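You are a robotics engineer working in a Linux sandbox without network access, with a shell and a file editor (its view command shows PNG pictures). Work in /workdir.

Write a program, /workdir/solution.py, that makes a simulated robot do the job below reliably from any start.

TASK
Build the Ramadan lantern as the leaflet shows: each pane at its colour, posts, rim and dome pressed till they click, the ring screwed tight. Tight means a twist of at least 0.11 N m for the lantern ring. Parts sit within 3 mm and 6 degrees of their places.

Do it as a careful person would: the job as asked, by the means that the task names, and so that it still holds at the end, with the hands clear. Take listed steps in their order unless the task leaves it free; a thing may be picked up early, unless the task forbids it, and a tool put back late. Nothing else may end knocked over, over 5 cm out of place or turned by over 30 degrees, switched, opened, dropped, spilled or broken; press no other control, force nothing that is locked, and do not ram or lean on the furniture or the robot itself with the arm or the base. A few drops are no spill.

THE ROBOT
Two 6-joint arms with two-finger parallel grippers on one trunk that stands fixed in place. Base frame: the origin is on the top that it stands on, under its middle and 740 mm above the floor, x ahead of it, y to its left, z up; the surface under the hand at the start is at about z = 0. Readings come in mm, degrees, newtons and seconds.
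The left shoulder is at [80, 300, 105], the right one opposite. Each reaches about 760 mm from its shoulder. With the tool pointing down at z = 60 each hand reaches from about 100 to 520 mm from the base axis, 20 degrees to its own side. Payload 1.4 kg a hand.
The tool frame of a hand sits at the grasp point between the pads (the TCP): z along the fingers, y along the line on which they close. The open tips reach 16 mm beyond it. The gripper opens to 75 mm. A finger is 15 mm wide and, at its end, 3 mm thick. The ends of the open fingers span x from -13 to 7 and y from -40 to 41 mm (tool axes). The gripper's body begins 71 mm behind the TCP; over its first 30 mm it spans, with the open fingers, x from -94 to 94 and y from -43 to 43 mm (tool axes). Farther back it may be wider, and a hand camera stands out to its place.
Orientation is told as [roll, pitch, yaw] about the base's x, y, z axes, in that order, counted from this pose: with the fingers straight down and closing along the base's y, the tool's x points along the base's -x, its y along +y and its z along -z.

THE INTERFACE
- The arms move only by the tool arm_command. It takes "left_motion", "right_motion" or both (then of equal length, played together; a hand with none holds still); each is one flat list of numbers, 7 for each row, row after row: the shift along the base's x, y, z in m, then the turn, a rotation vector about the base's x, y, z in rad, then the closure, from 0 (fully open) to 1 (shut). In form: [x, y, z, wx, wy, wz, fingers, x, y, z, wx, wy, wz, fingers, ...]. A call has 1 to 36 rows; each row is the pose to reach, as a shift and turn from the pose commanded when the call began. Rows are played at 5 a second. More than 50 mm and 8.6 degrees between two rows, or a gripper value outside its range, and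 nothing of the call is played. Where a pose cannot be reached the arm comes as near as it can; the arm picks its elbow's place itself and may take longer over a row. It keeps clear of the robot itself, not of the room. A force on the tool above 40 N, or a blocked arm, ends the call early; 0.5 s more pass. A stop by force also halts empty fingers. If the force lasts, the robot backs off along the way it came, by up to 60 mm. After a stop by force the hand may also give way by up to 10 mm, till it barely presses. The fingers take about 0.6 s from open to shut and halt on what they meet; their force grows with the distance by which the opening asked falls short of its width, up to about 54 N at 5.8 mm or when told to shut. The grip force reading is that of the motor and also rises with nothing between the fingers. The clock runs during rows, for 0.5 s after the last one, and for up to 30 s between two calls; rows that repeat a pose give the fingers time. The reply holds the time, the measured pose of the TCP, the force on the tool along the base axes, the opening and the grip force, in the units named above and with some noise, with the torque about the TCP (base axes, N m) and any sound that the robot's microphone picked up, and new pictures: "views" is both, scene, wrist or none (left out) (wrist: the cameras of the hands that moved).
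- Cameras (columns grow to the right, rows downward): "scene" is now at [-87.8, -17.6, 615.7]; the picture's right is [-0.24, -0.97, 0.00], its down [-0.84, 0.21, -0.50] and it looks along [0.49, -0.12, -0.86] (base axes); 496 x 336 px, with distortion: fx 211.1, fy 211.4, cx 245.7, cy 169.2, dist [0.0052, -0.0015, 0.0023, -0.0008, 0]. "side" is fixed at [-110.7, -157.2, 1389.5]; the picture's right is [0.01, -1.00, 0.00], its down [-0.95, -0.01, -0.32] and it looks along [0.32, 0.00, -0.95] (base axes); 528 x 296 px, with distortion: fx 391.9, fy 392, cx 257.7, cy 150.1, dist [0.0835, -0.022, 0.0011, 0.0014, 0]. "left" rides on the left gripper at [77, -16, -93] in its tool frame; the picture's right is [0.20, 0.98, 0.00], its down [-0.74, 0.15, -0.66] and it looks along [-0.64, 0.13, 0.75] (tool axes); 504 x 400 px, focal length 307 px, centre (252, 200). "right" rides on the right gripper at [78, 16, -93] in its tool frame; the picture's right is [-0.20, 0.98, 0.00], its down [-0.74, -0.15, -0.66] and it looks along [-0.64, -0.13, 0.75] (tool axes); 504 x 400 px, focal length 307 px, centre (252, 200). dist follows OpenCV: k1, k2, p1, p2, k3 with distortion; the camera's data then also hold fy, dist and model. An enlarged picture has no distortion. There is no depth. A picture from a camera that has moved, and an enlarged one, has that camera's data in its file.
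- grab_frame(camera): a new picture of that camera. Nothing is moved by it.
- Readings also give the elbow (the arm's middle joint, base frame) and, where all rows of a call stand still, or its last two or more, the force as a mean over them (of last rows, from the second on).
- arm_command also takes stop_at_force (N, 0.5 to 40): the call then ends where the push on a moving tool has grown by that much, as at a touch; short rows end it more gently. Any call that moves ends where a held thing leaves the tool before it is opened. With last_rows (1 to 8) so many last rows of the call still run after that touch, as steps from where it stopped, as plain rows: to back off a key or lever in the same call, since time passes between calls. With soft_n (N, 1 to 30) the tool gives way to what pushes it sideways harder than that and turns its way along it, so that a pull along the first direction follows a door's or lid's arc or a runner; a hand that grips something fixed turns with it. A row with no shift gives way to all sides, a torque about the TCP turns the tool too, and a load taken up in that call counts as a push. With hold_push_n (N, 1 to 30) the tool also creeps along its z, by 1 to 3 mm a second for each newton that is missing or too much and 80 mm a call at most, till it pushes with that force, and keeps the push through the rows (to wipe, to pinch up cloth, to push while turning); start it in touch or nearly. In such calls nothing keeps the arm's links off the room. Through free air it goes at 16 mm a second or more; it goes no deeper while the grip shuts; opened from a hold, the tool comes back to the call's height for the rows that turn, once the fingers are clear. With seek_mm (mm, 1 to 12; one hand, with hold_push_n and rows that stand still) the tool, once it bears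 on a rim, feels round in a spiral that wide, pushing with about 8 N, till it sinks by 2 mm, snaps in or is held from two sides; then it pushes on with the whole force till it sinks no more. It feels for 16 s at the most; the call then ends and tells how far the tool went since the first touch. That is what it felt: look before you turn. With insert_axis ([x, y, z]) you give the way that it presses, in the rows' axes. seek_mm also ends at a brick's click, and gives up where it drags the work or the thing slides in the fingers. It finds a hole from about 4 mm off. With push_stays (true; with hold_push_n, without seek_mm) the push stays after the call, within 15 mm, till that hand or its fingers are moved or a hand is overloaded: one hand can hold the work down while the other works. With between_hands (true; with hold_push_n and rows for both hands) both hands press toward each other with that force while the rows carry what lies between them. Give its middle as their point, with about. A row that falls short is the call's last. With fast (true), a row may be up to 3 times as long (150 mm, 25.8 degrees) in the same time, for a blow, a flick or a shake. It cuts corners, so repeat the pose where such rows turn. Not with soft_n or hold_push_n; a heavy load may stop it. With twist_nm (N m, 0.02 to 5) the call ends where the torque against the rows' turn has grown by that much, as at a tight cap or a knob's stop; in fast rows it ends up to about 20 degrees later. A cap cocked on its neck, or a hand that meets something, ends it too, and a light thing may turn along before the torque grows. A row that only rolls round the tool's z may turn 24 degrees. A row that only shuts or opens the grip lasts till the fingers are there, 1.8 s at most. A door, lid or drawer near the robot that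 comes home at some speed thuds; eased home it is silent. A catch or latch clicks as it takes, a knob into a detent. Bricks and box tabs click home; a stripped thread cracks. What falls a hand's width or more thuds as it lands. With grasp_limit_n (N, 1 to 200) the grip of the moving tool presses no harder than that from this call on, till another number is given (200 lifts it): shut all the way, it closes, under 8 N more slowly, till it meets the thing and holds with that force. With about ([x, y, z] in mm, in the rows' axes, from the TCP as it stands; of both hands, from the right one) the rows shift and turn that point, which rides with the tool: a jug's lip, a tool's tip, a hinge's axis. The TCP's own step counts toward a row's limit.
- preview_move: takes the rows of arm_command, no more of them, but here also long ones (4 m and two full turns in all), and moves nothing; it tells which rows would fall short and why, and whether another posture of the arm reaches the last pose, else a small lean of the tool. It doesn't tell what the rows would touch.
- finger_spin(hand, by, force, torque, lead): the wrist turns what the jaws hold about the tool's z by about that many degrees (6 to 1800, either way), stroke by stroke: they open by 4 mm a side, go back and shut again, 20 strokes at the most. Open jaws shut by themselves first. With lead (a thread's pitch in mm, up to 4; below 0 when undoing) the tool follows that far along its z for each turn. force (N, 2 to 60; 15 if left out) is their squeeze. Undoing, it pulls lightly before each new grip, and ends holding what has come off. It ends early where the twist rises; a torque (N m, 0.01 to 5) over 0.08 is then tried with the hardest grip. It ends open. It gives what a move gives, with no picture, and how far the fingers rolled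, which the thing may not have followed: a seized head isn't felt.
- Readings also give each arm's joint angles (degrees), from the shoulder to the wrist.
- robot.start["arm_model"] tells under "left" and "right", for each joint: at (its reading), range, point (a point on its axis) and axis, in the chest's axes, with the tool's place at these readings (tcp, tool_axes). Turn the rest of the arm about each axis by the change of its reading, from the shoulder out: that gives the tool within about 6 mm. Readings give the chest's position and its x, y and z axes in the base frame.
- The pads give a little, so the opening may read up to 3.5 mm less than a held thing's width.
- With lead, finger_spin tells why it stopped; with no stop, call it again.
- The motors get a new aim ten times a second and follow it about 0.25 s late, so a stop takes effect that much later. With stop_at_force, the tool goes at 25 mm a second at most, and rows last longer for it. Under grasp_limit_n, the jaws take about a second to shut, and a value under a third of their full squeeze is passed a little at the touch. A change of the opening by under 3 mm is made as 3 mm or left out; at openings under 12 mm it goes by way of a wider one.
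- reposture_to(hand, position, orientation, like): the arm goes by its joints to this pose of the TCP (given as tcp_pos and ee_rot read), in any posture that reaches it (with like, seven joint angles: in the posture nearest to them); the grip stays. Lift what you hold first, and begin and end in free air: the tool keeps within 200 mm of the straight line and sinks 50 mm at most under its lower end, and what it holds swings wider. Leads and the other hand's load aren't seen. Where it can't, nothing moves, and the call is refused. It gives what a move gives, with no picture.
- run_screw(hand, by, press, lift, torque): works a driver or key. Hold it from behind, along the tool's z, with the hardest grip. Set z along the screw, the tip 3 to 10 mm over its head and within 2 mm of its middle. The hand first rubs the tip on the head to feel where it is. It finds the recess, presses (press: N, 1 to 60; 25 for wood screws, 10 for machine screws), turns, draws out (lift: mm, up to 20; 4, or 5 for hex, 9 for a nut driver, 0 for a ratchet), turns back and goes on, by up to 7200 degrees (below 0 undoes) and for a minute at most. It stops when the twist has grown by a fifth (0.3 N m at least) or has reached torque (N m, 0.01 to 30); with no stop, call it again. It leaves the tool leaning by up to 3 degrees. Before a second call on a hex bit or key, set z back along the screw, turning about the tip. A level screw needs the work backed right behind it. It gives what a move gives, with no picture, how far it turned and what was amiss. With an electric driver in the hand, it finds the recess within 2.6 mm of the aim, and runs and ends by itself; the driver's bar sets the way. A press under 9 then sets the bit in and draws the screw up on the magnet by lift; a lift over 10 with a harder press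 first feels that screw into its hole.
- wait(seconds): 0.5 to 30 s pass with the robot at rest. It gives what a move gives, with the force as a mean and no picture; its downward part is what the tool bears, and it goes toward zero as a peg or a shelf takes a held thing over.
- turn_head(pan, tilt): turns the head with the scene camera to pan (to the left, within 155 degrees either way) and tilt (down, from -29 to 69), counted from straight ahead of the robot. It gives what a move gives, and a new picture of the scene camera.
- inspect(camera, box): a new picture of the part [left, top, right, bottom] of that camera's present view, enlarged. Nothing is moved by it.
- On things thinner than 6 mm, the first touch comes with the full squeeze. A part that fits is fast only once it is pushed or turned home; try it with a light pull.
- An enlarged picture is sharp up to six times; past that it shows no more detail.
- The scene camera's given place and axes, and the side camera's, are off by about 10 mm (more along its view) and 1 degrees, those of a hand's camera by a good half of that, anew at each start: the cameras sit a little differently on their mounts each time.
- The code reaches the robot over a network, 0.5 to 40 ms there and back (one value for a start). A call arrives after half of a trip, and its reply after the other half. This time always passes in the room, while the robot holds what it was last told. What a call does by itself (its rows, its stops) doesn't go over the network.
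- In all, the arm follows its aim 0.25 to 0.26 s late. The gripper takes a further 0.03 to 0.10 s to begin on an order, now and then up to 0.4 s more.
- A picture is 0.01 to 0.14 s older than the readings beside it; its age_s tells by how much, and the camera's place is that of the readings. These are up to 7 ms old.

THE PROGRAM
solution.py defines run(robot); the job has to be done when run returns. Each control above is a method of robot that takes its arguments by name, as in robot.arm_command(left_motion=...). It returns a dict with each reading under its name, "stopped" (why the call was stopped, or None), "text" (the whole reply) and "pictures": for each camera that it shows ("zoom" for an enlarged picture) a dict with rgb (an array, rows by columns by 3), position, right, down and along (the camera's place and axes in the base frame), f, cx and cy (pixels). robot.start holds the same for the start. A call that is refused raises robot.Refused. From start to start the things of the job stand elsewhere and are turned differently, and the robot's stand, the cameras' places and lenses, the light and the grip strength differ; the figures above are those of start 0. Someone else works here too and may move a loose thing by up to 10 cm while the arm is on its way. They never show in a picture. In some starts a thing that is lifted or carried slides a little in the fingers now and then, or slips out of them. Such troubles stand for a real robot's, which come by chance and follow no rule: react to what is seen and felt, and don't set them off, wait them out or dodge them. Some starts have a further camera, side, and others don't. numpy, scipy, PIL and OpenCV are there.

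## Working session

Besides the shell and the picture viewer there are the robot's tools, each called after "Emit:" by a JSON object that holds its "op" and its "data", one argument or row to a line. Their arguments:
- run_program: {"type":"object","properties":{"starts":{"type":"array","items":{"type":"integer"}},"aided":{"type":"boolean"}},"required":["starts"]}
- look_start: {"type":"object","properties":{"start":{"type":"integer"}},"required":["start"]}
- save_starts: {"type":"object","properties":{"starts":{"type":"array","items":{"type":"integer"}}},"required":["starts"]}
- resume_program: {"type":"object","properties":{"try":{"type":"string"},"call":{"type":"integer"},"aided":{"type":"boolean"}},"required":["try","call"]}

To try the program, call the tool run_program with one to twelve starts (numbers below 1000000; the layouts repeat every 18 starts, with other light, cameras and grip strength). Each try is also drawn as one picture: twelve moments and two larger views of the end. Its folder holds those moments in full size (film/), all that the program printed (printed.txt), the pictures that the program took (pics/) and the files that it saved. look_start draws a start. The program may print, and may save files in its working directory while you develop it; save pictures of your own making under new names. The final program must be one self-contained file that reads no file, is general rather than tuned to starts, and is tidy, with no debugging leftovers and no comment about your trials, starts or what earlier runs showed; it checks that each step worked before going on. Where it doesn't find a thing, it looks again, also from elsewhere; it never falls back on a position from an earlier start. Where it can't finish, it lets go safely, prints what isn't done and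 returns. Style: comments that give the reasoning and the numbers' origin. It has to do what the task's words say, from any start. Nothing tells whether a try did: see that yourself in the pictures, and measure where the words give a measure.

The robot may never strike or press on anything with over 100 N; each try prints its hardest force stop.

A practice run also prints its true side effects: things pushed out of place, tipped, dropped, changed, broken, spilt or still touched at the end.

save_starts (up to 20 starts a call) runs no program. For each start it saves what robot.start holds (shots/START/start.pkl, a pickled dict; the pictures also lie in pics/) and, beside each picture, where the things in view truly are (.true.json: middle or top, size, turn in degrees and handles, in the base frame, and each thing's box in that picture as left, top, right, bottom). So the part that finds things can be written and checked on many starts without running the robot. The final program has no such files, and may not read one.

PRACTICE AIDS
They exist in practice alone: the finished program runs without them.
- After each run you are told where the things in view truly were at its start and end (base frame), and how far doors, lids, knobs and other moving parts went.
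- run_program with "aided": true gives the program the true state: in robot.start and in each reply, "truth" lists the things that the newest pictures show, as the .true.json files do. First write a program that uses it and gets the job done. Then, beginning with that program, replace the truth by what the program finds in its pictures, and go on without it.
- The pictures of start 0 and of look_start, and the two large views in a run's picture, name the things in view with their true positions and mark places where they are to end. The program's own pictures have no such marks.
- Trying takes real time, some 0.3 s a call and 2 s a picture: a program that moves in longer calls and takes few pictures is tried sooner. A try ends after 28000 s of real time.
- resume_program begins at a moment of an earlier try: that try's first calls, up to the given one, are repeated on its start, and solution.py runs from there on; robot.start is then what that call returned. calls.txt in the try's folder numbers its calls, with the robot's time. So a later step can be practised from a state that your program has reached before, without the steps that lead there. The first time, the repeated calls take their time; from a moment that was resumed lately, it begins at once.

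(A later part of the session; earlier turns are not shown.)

```bash
cd /workdir; cat dev/steps.py
```

```text
# ---------------------------------------------------------------- making room, and putting things right

def recover(cell, thing):
    """After a failed step, get the hands clear and find out where the thing is."""
    for arm in cell.arms.values():
        if arm.push.any():
            arm.relax()
        part = arm.held
        if part and (arm.width < 0.4 * arm.held_width or part not in cell.parts or part.clicked):
            let_go(arm, 20)
        elif clearance(arm, arm.joints)[0] < 8 or part and part.T[2, 3] < 15:
            with contextlib.suppress(Trouble):
                arm.line(shifted(z=25) @ arm.T if part else approach(arm.T, 30))
    if thing in (cell.left.held, cell.right.held):
        return
    if thing.T is not None and thing.holder is not cell.base:
        arm = cell.nearest_arm(thing)
        if thing.holder:
            if not look_over(arm, thing.holder):
                locate(cell, thing.holder)
            if look_over(arm, thing):
                return
        elif thing.seat is not None and norm((thing.T - cell.base.T @ thing.seat)[:2, 3]) < 25:
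            check_base(cell)
            thing.T = cell.base.T @ thing.seat
            if turn_to(arm, apply(thing.T, thing.middle), (170, 260), [thing]) and check_seat(arm, thing, 6):
                return
        elif abs(apply(thing.T, thing.points)[:, 2].min()) < 8 and look_over(arm, thing):
            return
    if thing.holder is not cell.base:
        locate(cell, thing)


def has_gone(cell, thing):
    """Whether the head has a good sight of the thing's place, and the thing is not there."""
    found = glance(cell, 'scene', thing, shift=(6, 6, 3))
    return found.shown > 30 and found.share < 0.3 or found.good(0.6) and norm((found.T - thing.T)[:3, 3]) > 10


def check_base(cell):
    if has_gone(cell, cell.base):
        locate(cell, cell.base)


def check_table(cell):
    """Someone else works here too: find anew whatever is no longer at its place on the table."""
    for thing in [cell.base] + cell.parts:
        if thing.holder is None and thing not in (cell.left.held, cell.right.held) \
                and (thing.T is None or apply(thing.T, thing.points)[:, 2].min() < 8 and has_gone(cell, thing)):
            locate(cell, thing)


def persist(cell, thing, step, tries=5):
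    """Do a step with a thing; after each failure, take stock and begin it again."""
    for attempt in range(tries):
        try:
            note('=====', getattr(step, '__name__', 'pull'), thing.name, attempt, DBG['time'])
            if attempt:
                recover(cell, thing)
            return step(cell, thing)
        except Trouble as trouble:
            print('%s: %s' % (thing.name, trouble))
            note('TROUBLE', thing.name, trouble, where(trouble))
    raise Trouble('no success with the %s in %d tries' % (thing.name, tries))


def in_the_way(cell, site, spots, radius):
    """Whether things of this radius at these spots would stop the base on its way to the site, or crowd it there."""
    gaps = cdist(np.atleast_2d(spots)[:, :2], np.linspace(cell.base.T[:2, 3], site[:2], 12))
    # 160 mm leave the gripper's body room beside the finished lantern.
    return (gaps.min(1) < np.minimum(cell.base.radius + radius + 10, gaps[:, 0] - 1)) | (gaps[:, -1] < 160)


def free_spots(cell, part, arm, count):
    """Spots on the table, some way apart, that have room for the part and suit this arm."""
    spots = block(np.arange(160, 420, 15), np.arange(-560, 440, 15), (0,))
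    room = table_gaps(cell, spots, [part], part.radius + 70) - part.radius
    cost = np.abs(np.linalg.norm(spots - arm.shoulder, axis=1) - 250) + 0.3 * cdist(spots, part.T[None, :3, 3])[:, 0] - 2 * room
    cost[(room < 15) | in_the_way(cell, cell.site[:3, 3], spots, part.radius + 10)] = np.inf
    chosen = []
    while len(chosen) < count and np.isfinite(cost.min()):
        chosen.append(spots[np.argmin(cost)])
        cost[np.linalg.norm(spots - chosen[-1], axis=1) < 50] = np.inf
    return np.reshape(chosen, (-1, 3))


def put_down(arm, T):
    """Set the held part on the table in this pose."""
    arm.travel(shifted(z=25) @ T @ inv(arm.grip))
    arm.line(shifted(z=5) @ T @ inv(arm.grip))
    arm.line(shifted(z=-4) @ T @ inv(arm.grip), step=2, touching=True)
    let_go(arm).T = T


def shift(cell, part):
    """Move a part to a free spot, turned so that it is easy to take from there. Tells whether any grasp would do."""
    goals = []
    for arm in cell.arms.values():
        poses = (shifted(*free_spots(cell, part, arm, 3).T)[:, None] @ rz(np.arange(0, 360, 30)) @ part.rests[0]).reshape(-1, 4, 4)
        score = ease_at(arm, poses[:, None] @ part.hold.poses, part.hold.opening, [part]).max(1)
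        goals += list(poses[score > score.max(initial=-np.inf) - 4])
    if not goals:
        raise Trouble('there is no free spot for the %s' % part.name)
    goals = np.array(goals)
    arm = grab(cell, part, [part.hold] + part.spare, goals, 25)
    if arm:
        put_down(arm, goals[easiest(arm, goals, 25)])
        if not see(arm, part):
            raise Trouble('the %s is not where it was set down' % part.name)
    return arm is not None


def slide(cell, thing, hold, goal, force):
    """Pinch a thing that is too big to lift, and drag it over the table to the goal.

    It takes about so many newtons, which the arm is asked for beforehand; later it is asked for what it took."""
    own = [thing] + cell.parts_in(thing)
    scores = np.array([np.minimum(ease_at(arm, thing.T @ hold.poses, hold.opening, [thing]),
                                  ease_at(arm, goal @ hold.poses, hold.opening, own)) - hold.costs for arm in cell.arms.values()])
    if np.isinf(scores.max()):
        raise Trouble('no hand can drag the %s' % thing.name)
    i, k = np.unravel_index(np.argmax(scores), scores.shape)
    arm, moment = list(cell.arms.values())[i], 0.0
    note('slide', thing.name, arm.hand, scores.max(), thing.T, goal)
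    arm.other.park()
    if not look_over(arm, thing):
        raise Trouble('the %s is not where it was' % thing.name)
    take(arm, thing, hold, hold.poses[k])
    try:
        for _ in range(10):
            way, spin = (goal[:3, 3] - thing.T[:3, 3]) * (1, 1, 0), wrap(heading(goal[:, 0]) - heading(thing.T[:, 0]))
            left, centre = max(norm(way), 2 * abs(spin)), arm.grip[:3, 3]
            note('drag', thing.T, left, force, moment, arm.width, arm.force)
            if left < 8:
                break
            share = min(1.0, 30 / left)
            there = shifted(*thing.T[:2, 3] + share * way[:2]) @ rz(heading(thing.T[:, 0]) + share * spin)
            arm.line(there @ inv(arm.grip), push=arm.torques(np.r_[force * way / left, 0, 0, moment], centre), touching=True)
            wrench = arm.wrench(centre)
            force, moment = np.clip(wrench[:3] @ unit(way), 1, 14), np.clip(wrench[5], -0.7, 0.7)
        arm.relax()
    finally:
        let_go(arm, 12, hold.lead)
        cell.put(thing, level(thing.T))
    if not see(arm, thing, search=25):
        raise Trouble('the %s is not where it was dragged' % thing.name)


def pull_rack(cell, rack, part):
    """Pull a rack away from a part that it hems in. It stays within 40 mm of its place, where 50 are allowed."""
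    def gap(T):
        edges = np.vstack([np.linspace(*corners, 12) for corners in rack.points[::2].reshape(2, 2, 3)])
        return table_gaps(cell, apply(T, edges), [rack] + cell.parts_in(rack), 5.0).min()

    start, best, goal = rack.T, -np.inf, None
    away = heading(start[:, 0] * np.sign(-apply(inv(start), part.T[:3, 3])[0]))
    for distance, bend in itertools.product((28, 36), (0, -25, 25, -45, 45)):
        T = shifted(*apply(rz(away + bend), distance * X)) @ rack.home
        if gap(T) > min(gap(start), 3):
            cell.put(rack, T)
            score = max(ease_at(arm, (part.T @ part.alike)[:, None] @ hold.poses, hold.opening, [part]).max()
                        for arm in cell.arms.values() for hold in [part.hold] + part.spare) - 0.1 * distance
            note('pull', distance, bend, score)
            best, goal = max((best, goal), (score, T), key=lambda pair: pair[0])
    cell.put(rack, start)
    if goal is None:
        raise Trouble('no hand can take the %s' % part.name)
    # The handle is a pane or post near the rack's middle, taken low, so that the rack neither turns nor tips.
    handle = min(cell.parts_in(rack), key=lambda p: abs(p.seat[1, 3]))
    poses = handle.seat @ rz([0, 180])[:, None] @ held_at((-0.4 * handle.radius, 0, 42), [35, 42, 50])
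    width = np.ptp(handle.points[:, 1])
    slide(cell, rack, Hold(poses, 0.0, width + 12, width, lead=80), goal, 1.5)


def make_room(cell, part):
    """No grasp fits round a part, so move its nearest neighbour."""
    def gap(thing):
        return box_gap(apply(inv(thing.T), part.T[None, :3, 3]).T, thing.points)[0]

    neighbour = min((t for t in cell.racks + cell.parts if t is not part and t.holder is None and t.T is not None), key=gap)
    if gap(neighbour) > 110:
        raise Trouble('no hand can take the %s' % part.name)
    persist(cell, neighbour, functools.partial(pull_rack, part=part) if neighbour in cell.racks else shift, 2)


# ---------------------------------------------------------------- the steps of the leaflet

def choose_site(cell):
    """Where the base is to stand: near enough to the left arm for all six slots, and to the right for the top parts.

    From 320 and 380 mm on, the arms have to lean more and more. The panes' racks are on the left, so a
    corner of the base is to point at that shoulder: then each slot takes a pane with a moderate roll of the wrist."""
    base, sites = cell.base, block(np.arange(190, 271, 10), np.arange(-30, 71, 10), (0,))
    sites = np.vstack([sites, base.T[:3, 3] * (1, 1, 0)])
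    left, right, drag = cdist([cell.left.shoulder, cell.right.shoulder, sites[-1]], sites)
    loose = [part for part in cell.parts if part.holder is None]
    cost = np.maximum(left - 320, 0) / 10 + np.maximum(right - 380, 0) / 10 + 0.01 * drag \
        + np.maximum(150 - table_gaps(cell, sites, [base] + loose, 150.0), 0) / 10 + np.maximum(190 - sites[:, 0], 0) \
        + [3 * sum(in_the_way(cell, site, part.T[:3, 3], part.radius)[0] for part in loose) for site in sites]
    site, yaw = sites[np.argmin(cost)], heading(base.T[:, 0])
    return shifted(*site) @ rz(yaw + wrap(heading(site - cell.left.shoulder) - yaw, 60))


def set_base(cell, base):
    def off_site():
        off = sixes(inv(cell.site) @ base.T)
        return norm(off[:2]) > 14 or abs(off[5]) > 8

    check_table(cell)
    cell.site = choose_site(cell)
    note('site', cell.site, base.T)
    for part in cell.parts:
        if part.holder is None and in_the_way(cell, cell.site[:3, 3], part.T[:3, 3], part.radius)[0]:
            if not persist(cell, part, shift):
                raise Trouble('the %s cannot be moved out of the way' % part.name)
    if off_site():
        # One finger goes into the candle's well, the other outside a flat of the base.
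        poses = base.alike[:, None] @ held_at((0, (WELL_SIDE + BASE_SIDE) / 2, BASE_TOP - 8), [0, 8], (0, 0, TIP))
        slide(cell, base, Hold(poses, 0.0, 66, 52.5), cell.site, 5.0)
        if off_site():
            raise Trouble('the base has not come to its site')
    if norm(cell.marks[-1][:2] - base.T[:2, 3]) > 30:      # the arms' errors matter most where the lantern is built
        calibrate(cell, 3)


def fetch(cell, part, hover, turns=None):
    """Take a part for the lantern, if need be after setting it down afresh. Returns the arm and the seat, turned to suit it."""
    seats = part.place @ (part.alike if turns is None else turns)
    for _ in range(3):
        arm = grab(cell, part, [part.hold], cell.base.T @ seats, hover)
        if arm:
            part.seat = seats[easiest(arm, cell.base.T @ seats, hover)]
            return arm, part.seat
        if part.holder or not shift(cell, part):
            make_room(cell, part)
    raise Trouble('no hand can take the %s for the lantern' % part.name)


def set_candle(cell, candle):
    arm, seat = fetch(cell, candle, 35)
    bring(arm, shifted(z=35) @ seat)
    any(lower(arm, seat, 4) for _ in pecks(arm, shifted(z=10) @ seat))
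    leave(arm, 19)


def set_pane(cell, pane):
    """A pane goes in corner first, slides to the slot's end and then stands up, which needs no exact heading."""
    def slanted(along, height, slant=6.0):
        return seat @ shifted(21 + along, 0, height) @ ry(slant) @ shifted(-21)

    arm, seat = fetch(cell, pane, 30)
    top = BASE_TOP - WELL_FLOOR
    bring(arm, shifted(z=32) @ seat)
    for _ in pecks(arm, slanted(-3, top - 0.5), (21, 0, 0)):
        way = slanted(4, top - 4.5), slanted(4, top - 4.5, 0), slanted(0, top - 8, 0)
        arm.line(*[tool_for(arm, T) for T in way], step=2, touching=True)
        if lower(arm, seat, 3):
            break
    leave(arm, 11)


def set_post(cell, post):
    arm, seat = fetch(cell, post, 15)
    bring(arm, shifted(*14 * unit(seat[:2, 3]), 15) @ seat)
    any(press(arm, seat, (12, 24)) for _ in pecks(arm, shifted(z=PIN_TOP - BASE_TOP) @ seat))
    leave(arm, 9)


def set_rim(cell, rim):
    arm, seat = fetch(cell, rim, 18)
    bring(arm, shifted(z=18) @ seat)
    fingertips = apply(inv(arm.grip), (3, 0, 12))
    any(press(arm, seat, (10, 17, 24, 31), fingertips) for _ in pecks(arm, shifted(z=POST_PIN) @ seat))
    leave(arm, 12)


def set_dome(cell, dome):
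    arm, seat = fetch(cell, dome, 20)
    bring(arm, shifted(z=20) @ seat)
    any(press(arm, seat, (12, 20, 27, 34)) for _ in pecks(arm, shifted(z=COLLAR_TOP - RIM_PLATE) @ seat))
    leave(arm, 17)


def set_crown(cell, crown):
    arm, seat = fetch(cell, crown, 30)
    bring(arm, shifted(z=30) @ seat)
    any(lower(arm, seat, 2) for _ in pecks(arm, shifted(z=STUD_TOP - KNOB_TOP) @ seat))
    leave(arm, 16)


def turning_range(arm, ring, grasp, opening):
    """The middle and the width (degrees) of the widest range through which the arm can turn this grasp on the stud."""
    yaws = np.arange(0, 360, 5)
    poses = arm.cell.base.T @ shifted(z=5) @ ring.place @ rz(yaws) @ grasp
    ok = ease(arm, poses, opening, [ring]) + 0.03 * np.abs(ik(arm.hand, poses)[:, 5]) > 9
    runs = [np.cumprod(np.roll(ok, -k)).sum() for k in range(len(yaws))]
    return yaws[np.argmax(runs)] + 2.5 * (max(runs) - 1), 5.0 * (max(runs) - 1)


def set_ring(cell, ring):
    """Hold the ring by its nut, bear on the stud with it and turn till the thread has caught."""
    arm, _ = fetch(cell, ring, 15, rz(np.arange(0, 360, 10)))
    middle, width = turning_range(arm, ring, inv(arm.grip), arm.width)
    note('range', middle, width)
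    start, sweep = ring.place @ rz(middle + min(40, width / 2)), min(80, width)
    entry = shifted(z=RING_ENTRY) @ start
    bring(arm, shifted(z=20) @ start)
    for _ in range(6):
        hover(arm, shifted(z=2.5) @ entry)
        arm.line(tool_for(arm, shifted(z=-3) @ entry), step=1.5, touching=True)
        arm.line(tool_for(arm, shifted(z=-3) @ entry), step=0.5, push=downward(arm, 3), touching=True)
        measure(arm, ring)
        off = offset(arm, start)
        note('on stud', off, arm.force)
        if norm(off[:2]) < 1.8:
            for turned in np.linspace(0, sweep, 5)[1:]:
                way = [tool_for(arm, shifted(z=off[2] - 1) @ start @ rz(-a)) for a in (turned - sweep / 8, turned)]
                arm.line(*way, step=6, push=downward(arm, 3), touching=True)
            note('turned', offset(arm, start))
        arm.relax()
        # The arm is so soft here that a pull of 1.5 N lifts a ring that has not caught by over 5 mm.
        before = offset(arm, start)[2]
        arm.line(shifted(z=2) @ arm.T, step=1, push=downward(arm, -1.5), touching=True)
        rise = offset(arm, start)[2] - before
        measure(arm, ring)
        off = offset(arm, start)
        note('pulled', rise, off, arm.force)
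        arm.relax()
        if rise < 2.5 and norm(off[:2]) < 2.5 and off[2] < RING_ENTRY - 0.5:
            ring.seat = shifted(z=RING_ENTRY - 3) @ start @ rz(off[5])
            return leave(arm, 15)
        arm.line(shifted(z=max(RING_ENTRY + 5 - off[2], 1)) @ arm.T, step=3)
    raise Trouble("the ring's thread does not catch")


def tighten(cell, ring):
    """Screw the ring down in quarter turns, taking its loop by the faces and by the edges in turn."""
    def tool(yaw):
        return cell.base.T @ shifted(z=height) @ ring.place @ rz(yaw) @ grasp

    def sweep(first, last, **options):
        arm.line(*[tool(yaw) for yaw in np.linspace(first, last, int(abs(first - last) / 8) + 2)[1:]], rest=0, **options)

    def hand_yaw():
        return end + wrap(heading((inv(cell.base.T @ ring.place) @ arm.T @ inv(grasp))[:, 0]) - end)

    def twist():
        return arm.torque[2] + np.cross(arm.T[:3, 3] - ring.T[:3, 3], arm.force)[2] / 1000

    def creep():
        """Go on in small steps. The reading is up to 0.1 N m too high, and rises by 0.016 N m a degree once the
        ring is seated; so 5 degrees past a steady 0.15 N m, the twist is between 0.13 and 0.25 N m."""
        first, firm = hand_yaw(), 0
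        for yaw in np.arange(first - 1.5, max(first - 25, end - 4), -1.5):
            arm.line(tool(yaw), step=3, touching=True)
            firm = firm + 1 if twist() >= 0.15 else 0
            note('creep', yaw, hand_yaw(), twist(), arm.width)
            if arm.width < arm.held_width - 0.5:        # the loop is working its way out of the pads
                return firm > 0
            if firm == 2:
                arm.line(tool(yaw - 5), step=3, touching=True)
                note('final', hand_yaw(), twist(), arm.width)
                return True
        return False

    grasp = held_at((0, 0, RING_LOOP), 60, (0, 0, 10))
    arm = max(cell.arms.values(), key=lambda arm: turning_range(arm, ring, grasp, 60)[1])
    end = turning_range(arm, ring, grasp, 60)[0] - 50
    note('range', arm.hand, turning_range(arm, ring, grasp, 60))
    seat = inv(ring.place) @ ring.seat
    height, yaw = seat[2, 3], heading(seat[:, 0])
    arm.closure = 1 - 60 / FULL_OPENING
    arm.travel(approach(tool(end + 45), 40))
    for stroke in range(48):        # the thread has under 7 turns of 1 mm
        if stroke % 3 == 0:
            found = measure(arm, ring, 0 if stroke else 4)
            if not found.good(0.4):
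                ring.holder = None
                raise Trouble('the ring is not seen on its stud')
            seat = inv(cell.base.T @ ring.place) @ found.T
            height, yaw = seat[2, 3], heading(seat[:, 0])
        begin = end + 8 + (yaw - end - 8) % 90
        if stroke:
            sweep(hand_yaw(), begin, step=14)
        else:
            arm.line(approach(tool(begin), 40), tool(begin))
        arm.fingers(0)
        note('stroke', stroke, height, yaw, begin - end, arm.width, apply(arm.T, (0, 0, 10)) - apply(tool(begin), (0, 0, 10)))
        ring.holder = None
        arm.hold(ring, inv(arm.T) @ cell.base.T @ shifted(z=height) @ ring.place @ rz(yaw))
        try:
            if not (2 < arm.width < 8 or 33 < arm.width < 39):
                raise Trouble('the fingers missed the ring')
            try:
                sweep(begin, end, step=14 if height > 2.5 else 7, touching=True, twist_nm=0.12,
                      push=downward(arm, 1.5 if height > 5 else 0))
                resists = twist() >= 0.15
            except Stopped:
                resists = True
            note('   end', hand_yaw() - end, twist(), arm.force, arm.width, resists)
            tight = resists and creep() and height < 3
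            if arm.push.any():
                arm.relax(1)
        finally:
            turned = begin - hand_yaw()
            height, yaw, arm.held = height - turned / 360, yaw - turned, None
            cell.set_in(ring, cell.base, shifted(z=height) @ ring.place @ rz(yaw))
            arm.fingers(60)
        if tight:
            with contextlib.suppress(Trouble):
                sweep(hand_yaw(), end + 45, step=14)
                arm.line(approach(arm.T, 40))
            return
    raise Trouble('the ring does not get tight')


# ---------------------------------------------------------------- the job

class Part(Thing):
    """A part of the lantern: its place on the base, the step that sets it there, and how it is taken.

    The spare holds are only for moving it on the table."""

    def __init__(self, name, model, turns, place, step, hold, spare=(), clicks=False, rests=(np.eye(4),)):
        super().__init__(name, model, turns=turns, rests=rests)
        self.place, self.step, self.hold, self.spare, self.clicks = place, step, hold, list(spare), clicks


def make_parts():
    """All parts in the leaflet's order. The more upright the hand, the stiffer the arm, hence the cost of a tilt."""
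    def hold(poses, tilts, *sizes):
        tilts = np.array(tilts, float)
        return Hold(poses(tilts), 0.4 * np.abs(tilts), *sizes)

    rim_foot = BASE_TOP + POST_HEIGHT
    crown_foot = rim_foot + RIM_PLATE + KNOB_TOP
    # Close to a wall there is room for the gripper's body only if the hand leans sideways.
    leans, tilts = np.meshgrid((0, -10, 10, -15, 15, -20, 20, -25, 25), np.arange(0, 51, 10))
    candle = Hold(shifted(z=44) @ rx(leans) @ held_at((0, 0, 0), tilts), 0.3 * tilts + 0.5 * np.abs(leans), 33, 22)
    pane = hold(lambda t: held_at((0, 0, PANE_HEIGHT - 12), t), (15, 20, 25, 30, 35, 40, 50), 22, 4)
    post = hold(lambda t: on_axis(POST_HEIGHT, t), (10, 15, 20, 25, 30, 35), 9, 4.6, 2.0)      # by its pin
    rim = hold(lambda t: np.array([held_at((0, side * COLLAR_OUT, RIM_PLATE + 1.5), t, (7, 0, TIP)) for side in (1, -1)]),
               (10, 20, 30, 40), 16, 2.5)       # by a wall of its collar
    dome = hold(lambda t: rz([0, 20, 40])[:, None] @ on_axis(63, t), (25, 30, 35, 40, 45), 44, 23.8)       # by its knob
    crown = hold(lambda t: on_axis(2.5, t), (30, 35, 40, 45), 54, 34)
    nut = hold(lambda t: rz(90) @ held_at((0, 0, 6), 90 - t, (2.5, 0, 12.5)), (0, 5, 10, 15, 20), 36, 22.4)
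    return [
        Part('candle', CANDLE, 24, shifted(z=WELL_FLOOR), set_candle, candle),
        *[Part('pane', pane_model('glass'), 2, None, set_pane, pane) for _ in range(6)],
        *[Part('post', POST, 24, rz(60 * k) @ shifted(PIN_OUT, 0, BASE_TOP), set_post, post, clicks=True) for k in range(6)],
        Part('rim', RIM, 6, shifted(z=rim_foot), set_rim, rim, clicks=True),
        Part('dome', dome_model(), 6, shifted(z=rim_foot + RIM_PLATE), set_dome, dome,
             [hold(lambda t: rz([0, 30])[:, None] @ on_axis(65, t), (-10, 0, 12), 44, 23.8)], clicks=True),
        Part('crown', CROWN, 24, shifted(z=crown_foot), set_crown, crown, [hold(lambda t: on_axis(3.5, t), (-10, 0, 15), 50, 34)]),
        Part('ring', ring_model(), 2, shifted(z=crown_foot + CROWN_HEIGHT), set_ring, nut,
             [hold(lambda t: shifted(z=6) @ rx(102) @ rz([90, -90])[:, None] @ held_at((0, 0, 0), t, (1, 0, 11)), (-15, 0, 15, 30), 36, 22.4)], rests=[rx(-102)])]


def survey_room(cell, base):
    """Find the walls and the base, and by the base the errors of the arms and cameras."""
    cell.lens['scene'] = cell.call('turn_head', pan=0, tilt=52)['pictures']['scene']
    views = head_views(cell)
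    find_room(cell, views, cell.leaflet, 20.0)
    locate(cell, base, views)
    calibrate(cell, 5)


def survey_table(cell, base):
    """Find all the rest, and which pane belongs in which slot."""
    views = head_views(cell)
    find_room(cell, views, cell.leaflet, 2.0)
    for thing in cell.racks + sorted((p for p in cell.parts if p.holder is None), key=lambda p: -p.radius):
        locate(cell, thing, views)
        thing.home = thing.T
    overlook(cell)
    marks = read_marks(cell)
    for pane, slot in zip(cell.parts_in(cell.racks[0]), match_panes(cell, cell.racks[0], marks)):
        pane.name, pane.model = marks[slot] + ' pane', pane_model(marks[slot])
        pane.place = rz(60 * slot + 30) @ shifted(SLOT_OUT, 0, WELL_FLOOR) @ rz(90)
    base.model, cell.floor = base_model(marks), 0.0


def set_part(cell, part):
    if part.holder is not cell.base:
        check_table(cell)
        part.step(cell, part)
    if part.step is set_ring:
        tighten(cell, part)


def furnish(cell):
    cell.parts, cell.leaflet = make_parts(), Thing('leaflet', LEAFLET)
    cell.racks = [Thing('pane rack', PANE_RACK), Thing('post rack', POST_RACK)]
    cell.things += cell.parts + cell.racks + [cell.leaflet]
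    for rack, step in zip(cell.racks, (set_pane, set_post)):
        for part, y in zip([p for p in cell.parts if p.step is step], RACK_PLACES):
            part.holder, part.seat = rack, shifted(0, y, RACK_FLOOR)


def in_order(cell):
    """The parts in the leaflet's order. Of panes and posts the far ones come first, so that none hides the next one's place."""
    steps = [part.step for part in cell.parts]
    return sorted(cell.parts, key=lambda p: (steps.index(p.step), -norm(apply(cell.base.T, p.place[:3, 3]) - cell.left.shoulder)))


def build(cell):
    for arm in cell.arms.values():      # the fingertips may begin just between the tops of the panes
        with contextlib.suppress(Trouble):
            arm.line(shifted(z=20) @ arm.T @ ry(-6))
    for step in (survey_room, survey_table, set_base):
        persist(cell, cell.base, step)
    for part in in_order(cell):
        persist(cell, part, set_part)


def clear_hands(cell):
    for arm in cell.arms.values():
        with contextlib.suppress(Trouble):
            if arm.held:
                recover(cell, arm.held)
            if arm.held:
                put_down(arm, shifted(*free_spots(cell, arm.held, arm, 1)[0]) @ arm.held.resting(arm.held.T))
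        with contextlib.suppress(Trouble):
            arm.park()
```

```bash
cd /workdir; cat dev/skills.py
```

```text
# ---------------------------------------------------------------- taking a thing

class Hold:
    """Ways to take a thing: tool poses on it, what each costs, the opening to come with and its width there.

    bear is how far below the grasp to aim where the fingertips are to rest on a shoulder of the part, and
    lead is the length of the straight way up to the grasp."""

    def __init__(self, poses, costs, opening, width, bear=0.0, lead=40.0):
        self.poses, self.costs = poses.reshape(-1, 4, 4), np.broadcast_to(costs, poses.shape[:-2]).ravel()
        self.opening, self.width, self.bear, self.lead = opening, width, bear, lead


def held_at(point, tilt, pad=(2, 0, 8)):
    """Tool poses that point along a part's x, tilted so far, and have this point of it on this spot of the pads."""
    return shifted(*point) @ ry(-np.asarray(tilt, float)) @ DOWN @ shifted(*-np.array(pad, float))


def on_axis(height, tilts):
    """Grasps on a round part with the fingertips' low corners at this height."""
    return held_at((0, 0, height + 4 * np.tan(np.radians(tilts))), tilts, (3, 0, TIP))


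def ease(arm, poses, opening, ignore):
    """How comfortably the empty arm takes each of these tool poses: joint range to spare plus room.

    Other things being equal, the wrist is best left unrolled."""
    postures = ik(arm.hand, poses)
    spare = arm.margin(postures)
    score = np.full(spare.shape, -np.inf)
    if np.any(spare > 2):
        room = clearance(arm, postures[spare > 2], opening, ignore, loaded=False, alone=True, enough=12.0)
        score[spare > 2] = np.where(room > 0, np.minimum(spare[spare > 2], 14) + room, -np.inf)
    return score - 0.03 * np.abs(postures[..., 5])


def approach(T, distance):
    """The tool pose so far before a grasp: between straight up and straight back along the fingers."""
    away = np.asarray(Z - 0.6 * T[..., :3, 2])
    out = np.array(T)
    out[..., :3, 3] += distance * away / np.linalg.norm(away, axis=-1, keepdims=True)
    return out


def ease_at(arm, poses, opening, ignore, height=30.0):
    """The same for a whole visit to each of these grasps: coming up to it, and moving straight up or down there."""
    score = ease(arm, poses, opening, ignore)
    for others_too in (approach(poses, 40), shifted(z=height) @ poses):
        open_yet = np.isfinite(score)
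        score[open_yet] = np.minimum(score[open_yet], ease(arm, others_too[open_yet], opening, ignore))
    return score


def choose_grasp(cell, part, holds, goals, hover):
    """The way to take a part with which both taking it and setting it down at one of the goals are easiest.

    Returns the arm, the hold, the tool's pose on the part and the part's pose, turned to suit; or None."""
    best, choice = -np.inf, None
    for arm, hold in itertools.product(cell.arms.values(), holds):
        take = ease_at(arm, (part.T @ part.alike)[:, None] @ hold.poses, hold.opening, [part]) - hold.costs
        usable = np.flatnonzero(np.isfinite(take).any(0))
        if len(usable):
            score = take[:, usable] + ease_at(arm, goals[:, None] @ hold.poses[usable], hold.opening, [part], hover).max(0)
            i, j = np.unravel_index(np.argmax(score), score.shape)
            if score[i, j] > best:
                best, choice = score[i, j], (arm, hold, hold.poses[usable[j]], part.T @ part.alike[i])
    note('grasp', part.name, best, *((choice[0].hand, choice[2], ik(choice[0].hand, choice[3] @ choice[2])) if choice else ()))
    return choice


def take(arm, part, hold, grasp):
    """Come up to a part, looking at it on the way, and close on it."""
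    # A part in a holder is held to its place but may lean; on the table it is the other way round.
    doubt = {'shift': (4, 4, 2), 'tilt': (2, 2, 3)} if part.holder else {}
    arm.closure = 1 - hold.opening / FULL_OPENING
    arm.travel(approach(part.T @ grasp, hold.lead))
    if not see(arm, part, search=14, **doubt):
        raise Trouble('the %s is not where it was' % part.name)
    arm.line(approach(part.T @ grasp, 14))
    see(arm, part, search=0, **doubt)
    if hold.bear:
        arm.settle(shifted(z=9) @ part.T @ grasp, (2, 0, TIP))
        arm.line(shifted(z=-hold.bear) @ part.T @ grasp, step=3, touching=True)
    else:
        arm.settle(part.T @ grasp, (2, 0, 8), 1.5, 2)
    off = sixes(inv(arm.T) @ part.T @ grasp)
    note('at grasp', off)
    arm.fingers(0)
    note('closed', arm.width, DBG['last'][arm.hand + '_gripper_force'])
    lean = math.degrees(math.asin(grasp[2, 1])) * part.round
    if not max(hold.width - 5.0, 1.0) < arm.width < hold.width + 2.5 + 0.3 * abs(lean):
        arm.fingers(hold.opening)
        arm.line(approach(arm.T, hold.lead))
        raise Trouble('the fingers missed the %s' % part.name)
    # The pads have centred the part between them and turned it flat against them.
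    part.holder, part.seat, part.clicked = None, None, False
    arm.hold(part, small(off * [1, 0, 1, 0, 1, 0]) @ inv(grasp))
    if abs(lean) > 1:
        see_lean(arm)


def see_lean(arm):
    """Lift a round part that was taken askew, and see how far the pads have turned it flat."""
    part = arm.held
    arm.line(shifted(z=8) @ arm.T)
    view, pads = arm.cell.look(arm.hand, apply(part.T, part.points), 22), arm.T @ shifted(2, 0, 8)
    flat = np.cross(part.T[:3, 2], unit(part.T[:3, 2] - pads[:3, 1] * (part.T[:3, 2] @ pads[:3, 1])))
    fits = [fit([view], part.model, pose(turn(share * flat), pads[:3, 3]) @ shifted(*-pads[:3, 3]) @ part.T,
                1.5, 2.5, 3, pads, others(arm.cell, part)) for share in (1.0, 0.66, 0.33, 0.0)]
    found = max(fits, key=lambda body: body.share * body.count)
    note('lean', [(round(b.share, 2), b.count) for b in fits], found.T, view=view, items=[(part.model, found.T)])
    part.T = found.T
    arm.hold(part, inv(arm.T) @ part.T)


def grab(cell, part, holds, goals, hover):
    """Take and lift a part so that it can be set down at one of the goals. Returns the arm, or None if no grasp will do."""
    for arm in cell.arms.values():
        if arm.held is part:
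            return arm
    choice = choose_grasp(cell, part, holds, goals, hover)
    whole = part.holder or part
    if whole is part or whole.slack:
        arm = choice[0] if choice else cell.nearest_arm(part)
        if not look_over(arm, whole):
            raise Trouble('the %s is not where it was' % whole.name)
        choice = choose_grasp(cell, part, holds, goals, hover)
    if choice:
        arm, hold, grasp, part.T = choice
        take(arm, part, hold, grasp)
        arm.line(shifted(z=30) @ arm.T)
        note('lifted', arm.width)
        return arm


def easiest(arm, goals, hover):
    """Of the poses that would all do for the held part, the one that the arm reaches best."""
    score = ease_at(arm, goals @ inv(arm.grip), arm.width + 10, [arm.held], hover)
    if np.isinf(score.max()):
        raise Trouble('the %s cannot be brought to its place as it is held' % arm.held.name)
    return np.argmax(score)


def let_go(arm, gap=14.0, away=35.0):
    """Open the fingers by so much and draw them away."""
    part, arm.held = arm.held, None
    arm.fingers(min(arm.width + gap, FULL_OPENING))
    arm.line(approach(arm.T, away))
    return part


# ---------------------------------------------------------------- bringing a part into the lantern

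def lantern_body(cell, without=None):
    """The base with what is built into it. Panes and candle stand loosely, so nothing is measured by them."""
    model, parts = list(cell.base.model), [part for part in cell.parts_in(cell.base) if part is not without]
    for part in parts:
        for q in part.model:
            colour = 'gold' if q.colour == 'brass' else q.colour
            model.append(Piece(colour, q.points, q.normal, q.rough or colour in COLOURS + ('wax', 'white')).placed(part.seat))
    return Body(model, cell.base.T, (3, 3, 2), (0.6, 0.6, 1.2), blockers=others(cell, cell.base, *parts))


def facing(camera, target):
    return angle(target - camera[:3, 3], camera[:3, :3] @ (0, -0.2, 1)) < 25


def watch(arm, target):
    """See to it that a second camera has this spot in view, past the lantern and across the holding hand's own view.

    That is the head's or the other hand's where they are, if they will do; else the other hand goes to a better place."""
    cell, other = arm.cell, arm.other
    choices = np.vstack([other.joints, other.joints, viewpoints(other, target, (190, 330), 1200, 80, (15, 75))])
    blockers = others(cell, arm.held) + arm_blockers(arm.hand, arm.joints, arm.width)
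    spots, own = target + np.vstack([circle(7, 2, 6), circle(7, 18, 6)]), unit((target - cell.camera(arm.hand)[:3, 3])[:2])
    cameras = other.camera(choices)
    cameras[0] = cell.camera('scene')
    sight = target - cameras[:, :3, 3]
    sight /= np.linalg.norm(sight, axis=1, keepdims=True)
    score = np.abs(sight[:, 0] * own[1] - sight[:, 1] * own[0]) - np.abs(sight[:, 2] + 0.5) \
        - 0.003 * np.linalg.norm(choices - other.joints, axis=1) + 0.02 * np.minimum(arms_apart(other, choices), 50)
    score[:2] += 0.5, 0.3 if facing(cameras[1], target) else -9
    shortlist = np.union1d(np.argsort(-score)[:60], [0, 1])
    shown = np.array([1 - hidden(T[:3, 3], spots, blockers).mean() for T in cameras[shortlist]])
    for best in shortlist[np.argsort(-score[shortlist] - 2.5 * shown)[:3]]:
        note('watch', best, len(choices), sight[best], score[best], shown[list(shortlist).index(best)])
        with contextlib.suppress(Trouble):
            return best < 2 or other.travel(choices[best], parking=True)


def measure(arm, part, search=0.0):
    """See the part and the lantern in the same pictures, so that no error of the arm comes between them.

    One camera tells little of a slide along its line of sight, so all three look. Returns the part's fit."""
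    cell = arm.cell
    lantern = lantern_body(cell, part)
    around = apply(cell.base.T, np.vstack([q.points for q in lantern.model if not q.rough]))
    points = np.vstack([apply(part.T, part.points), around[around[:, 2] > part.T[2, 3] - 125]])
    near = cell.look(arm.hand, points, 8 + search)
    fit_together([(near, lantern, None)], 8)
    note('lantern', lantern.x[:3], np.degrees(lantern.x[3:]), lantern.share, lantern.count)
    sure, views = lantern.good(0.3, 30), []
    if sure:
        cell.put(cell.base, lantern.T)
    for name in ['scene'] + [arm.other.hand] * facing(cell.camera(arm.other.hand), points.mean(0)):
        far, seen = cell.look(name, points, 8 + search), lantern_body(cell, part)
        fit_together([(far, seen, None)], 8)
        note('  far', name, seen.x[:3], seen.share, seen.count)
        if seen.good(0.5, 50):
            far.place(inv(seen.motion) @ far.T)
            views.append(far)
    if not sure and not views:
        note('  ', view=near, items=[(lantern.model, lantern.T, lantern.blockers)])
        raise Trouble('the lantern is not where it was')
    # A part that has slid in the fingers may also have swung about the pads.
    tries, pads, loose = [], arm.T @ shifted(2, 0, 8), 2.0 if search else 1.0
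    for swing in (0, -9, 9, -18, 18) if search and part is arm.held else (0,):
        lantern = lantern_body(cell, part)
        if part is arm.held:
            body = Body(part.model, pads @ ry(swing) @ inv(pads) @ part.T, loose * np.array([1.3, 0.4, 1.3]),
                        loose * np.array([0.5, 1.3, 0.5]), pads, others(cell, part))
        else:
            body = Body(part.model, part.T, (loose, loose, 3), (1.5, 1.5, 6), blockers=others(cell, part))
        fit_together([(near, lantern, None), (near, body, None)] + [(far, body, lantern) for far in views], search)
        tries.append((body, lantern))
        note('held', swing, body.x[:3], np.degrees(body.x[3:]), body.share, body.count, 'rel', inv(lantern.T) @ body.T)
        if body.good(0.5):
            break
    body, lantern = max(tries, key=lambda pair: pair[0].share * pair[0].count)
    for v in views: v.place(lantern.motion @ v.T)  # DBG
    cell.put(cell.base, lantern.T)
    for v in [near] + views: note('  ', view=v, items=[(part.model, body.T, others(cell, part)), (lantern.model, lantern.T, lantern.blockers)])
    if body.good(0.3) and part is arm.held:
        part.T, arm.grip = body.T, inv(arm.T) @ body.T
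    return body


def tool_for(arm, place):
    """The tool pose that has the held part at this pose on the base."""
    return arm.cell.base.T @ place @ inv(arm.grip)


def offset(arm, place):
    """Shift (mm) and turn (degrees) of the held part from this pose on the base."""
    return sixes(inv(arm.cell.base.T @ place) @ arm.T @ arm.grip)


def bring(arm, place):
    """Carry the held part to this pose on the base, and see how it lies in the hand."""
    cell = arm.cell
    cell.put(cell.base, level(cell.base.T))
    arm.travel(tool_for(arm, place))
    watch(arm, apply(cell.base.T @ place, (0, 0, 0)))
    if not measure(arm, arm.held, 6).good(0.3) and not measure(arm, arm.held, 14).good(0.3):
        raise Trouble('the %s is not seen in the hand' % arm.held.name)


def hover(arm, place, point=(0, 0, 0)):
    """Bring this point of the held part to where it is at this pose on the base, going by fresh pictures."""
    arm.line(tool_for(arm, place))
    for _ in range(3):
        measure(arm, arm.held)
        miss = norm(apply(arm.held.T, point) - apply(arm.cell.base.T @ place, point))
        arm.settle(tool_for(arm, place), apply(arm.grip, point), tries=2)
        note('hover', miss, offset(arm, place))
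        if miss < 3.0:
            break


# Where to try next (mm) when a part bears on the edge of its opening.
NUDGES = [(0, 0), (0, 0)] + [tuple(p[:2]) for p in circle(2.5, 0, 3)]


def pecks(arm, entry, point=(0, 0, 0), depth=4.5):
    """Lower the held part into an opening, which it meets at the pose entry; where it bears, rub it round lightly.

    Yields each time that the part has sunk in, and goes on trying for as long as it is asked to."""
    def sunk():
        return (apply(arm.cell.base.T @ entry, point) - apply(arm.held.T, point))[2]

    for nudge in NUDGES:
        there = shifted(*nudge) @ entry
        hover(arm, shifted(z=3) @ there, point)
        arm.line(tool_for(arm, shifted(z=-depth) @ there), step=2, touching=True)
        note('peck', nudge, sunk(), offset(arm, entry), arm.force)
        for radius in (1.6, 3.2):
            if sunk() < 0.45 * depth:
                round_trip = np.vstack([circle(radius, -depth, 8), (radius, 0, -depth), (0, 0, -depth)])
                arm.line(*[tool_for(arm, shifted(*p) @ there) for p in round_trip], step=2, touching=True)
                note('rub', radius, sunk(), offset(arm, entry), arm.force)
        if sunk() > 0.45 * depth:
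            yield
        arm.line(shifted(z=max(4 + sunk(), 2)) @ arm.T, step=3, touching=True)
    raise Trouble('the %s finds no way into its place' % arm.held.name)


def downward(arm, force, point=(0, 0, 0)):
    """The joint torques that push this point of the held part straight down with so many newtons."""
    return arm.torques(np.r_[-force * Z, 0, 0, 0], apply(arm.grip, point))


def press(arm, seat, forces, point=(0, 0, 0)):
    """Press the held part straight down at this point of it, harder and harder, until it clicks."""
    for force in forces:
        there = shifted(z=-max(offset(arm, seat)[2], 0) - 1) @ arm.T
        arm.line(there, step=1, push=downward(arm, force, point), touching=True)
        note('press', force, arm.held.clicked, offset(arm, seat), arm.force, arm.width)
        if arm.held.clicked:
            break
    arm.relax()
    return arm.held.clicked


def lower(arm, seat, beyond):
    """Let a loosely fitting part down to its seat; the command goes so far beyond it. Tells whether it got there."""
    arm.line(tool_for(arm, shifted(z=-beyond) @ seat), step=2, touching=True)
    note('lowered', offset(arm, seat), arm.force)
    return offset(arm, seat)[2] < 3.5


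def check_seat(arm, part, search=0.0):
    """See whether a part that is not held sits at the seat that it was brought to. If it is only near it, note where it is."""
    cell, seat = arm.cell, part.seat
    part.holder, part.T = None, cell.base.T @ seat
    found = measure(arm, part, search)
    off = sixes(inv(cell.base.T @ seat) @ found.T)
    note('LEFT', part.name, off, found.share, found.count)
    if found.good(0.3) and norm(off[:3]) < 4.5 and norm(off[3:5]) < 6 and (part.clicked or not part.clicks):
        cell.set_in(part, cell.base, seat)
    elif found.good(0.5):
        part.T = found.T
    return found.good(0.5) or part.holder is cell.base


def leave(arm, gap):
    """Let go of the part and see that it sits in its place."""
    part = let_go(arm, gap)
    check_seat(arm, part)
    if part.holder is None:
        raise Trouble('the %s is not seen in its place' % part.name)
```

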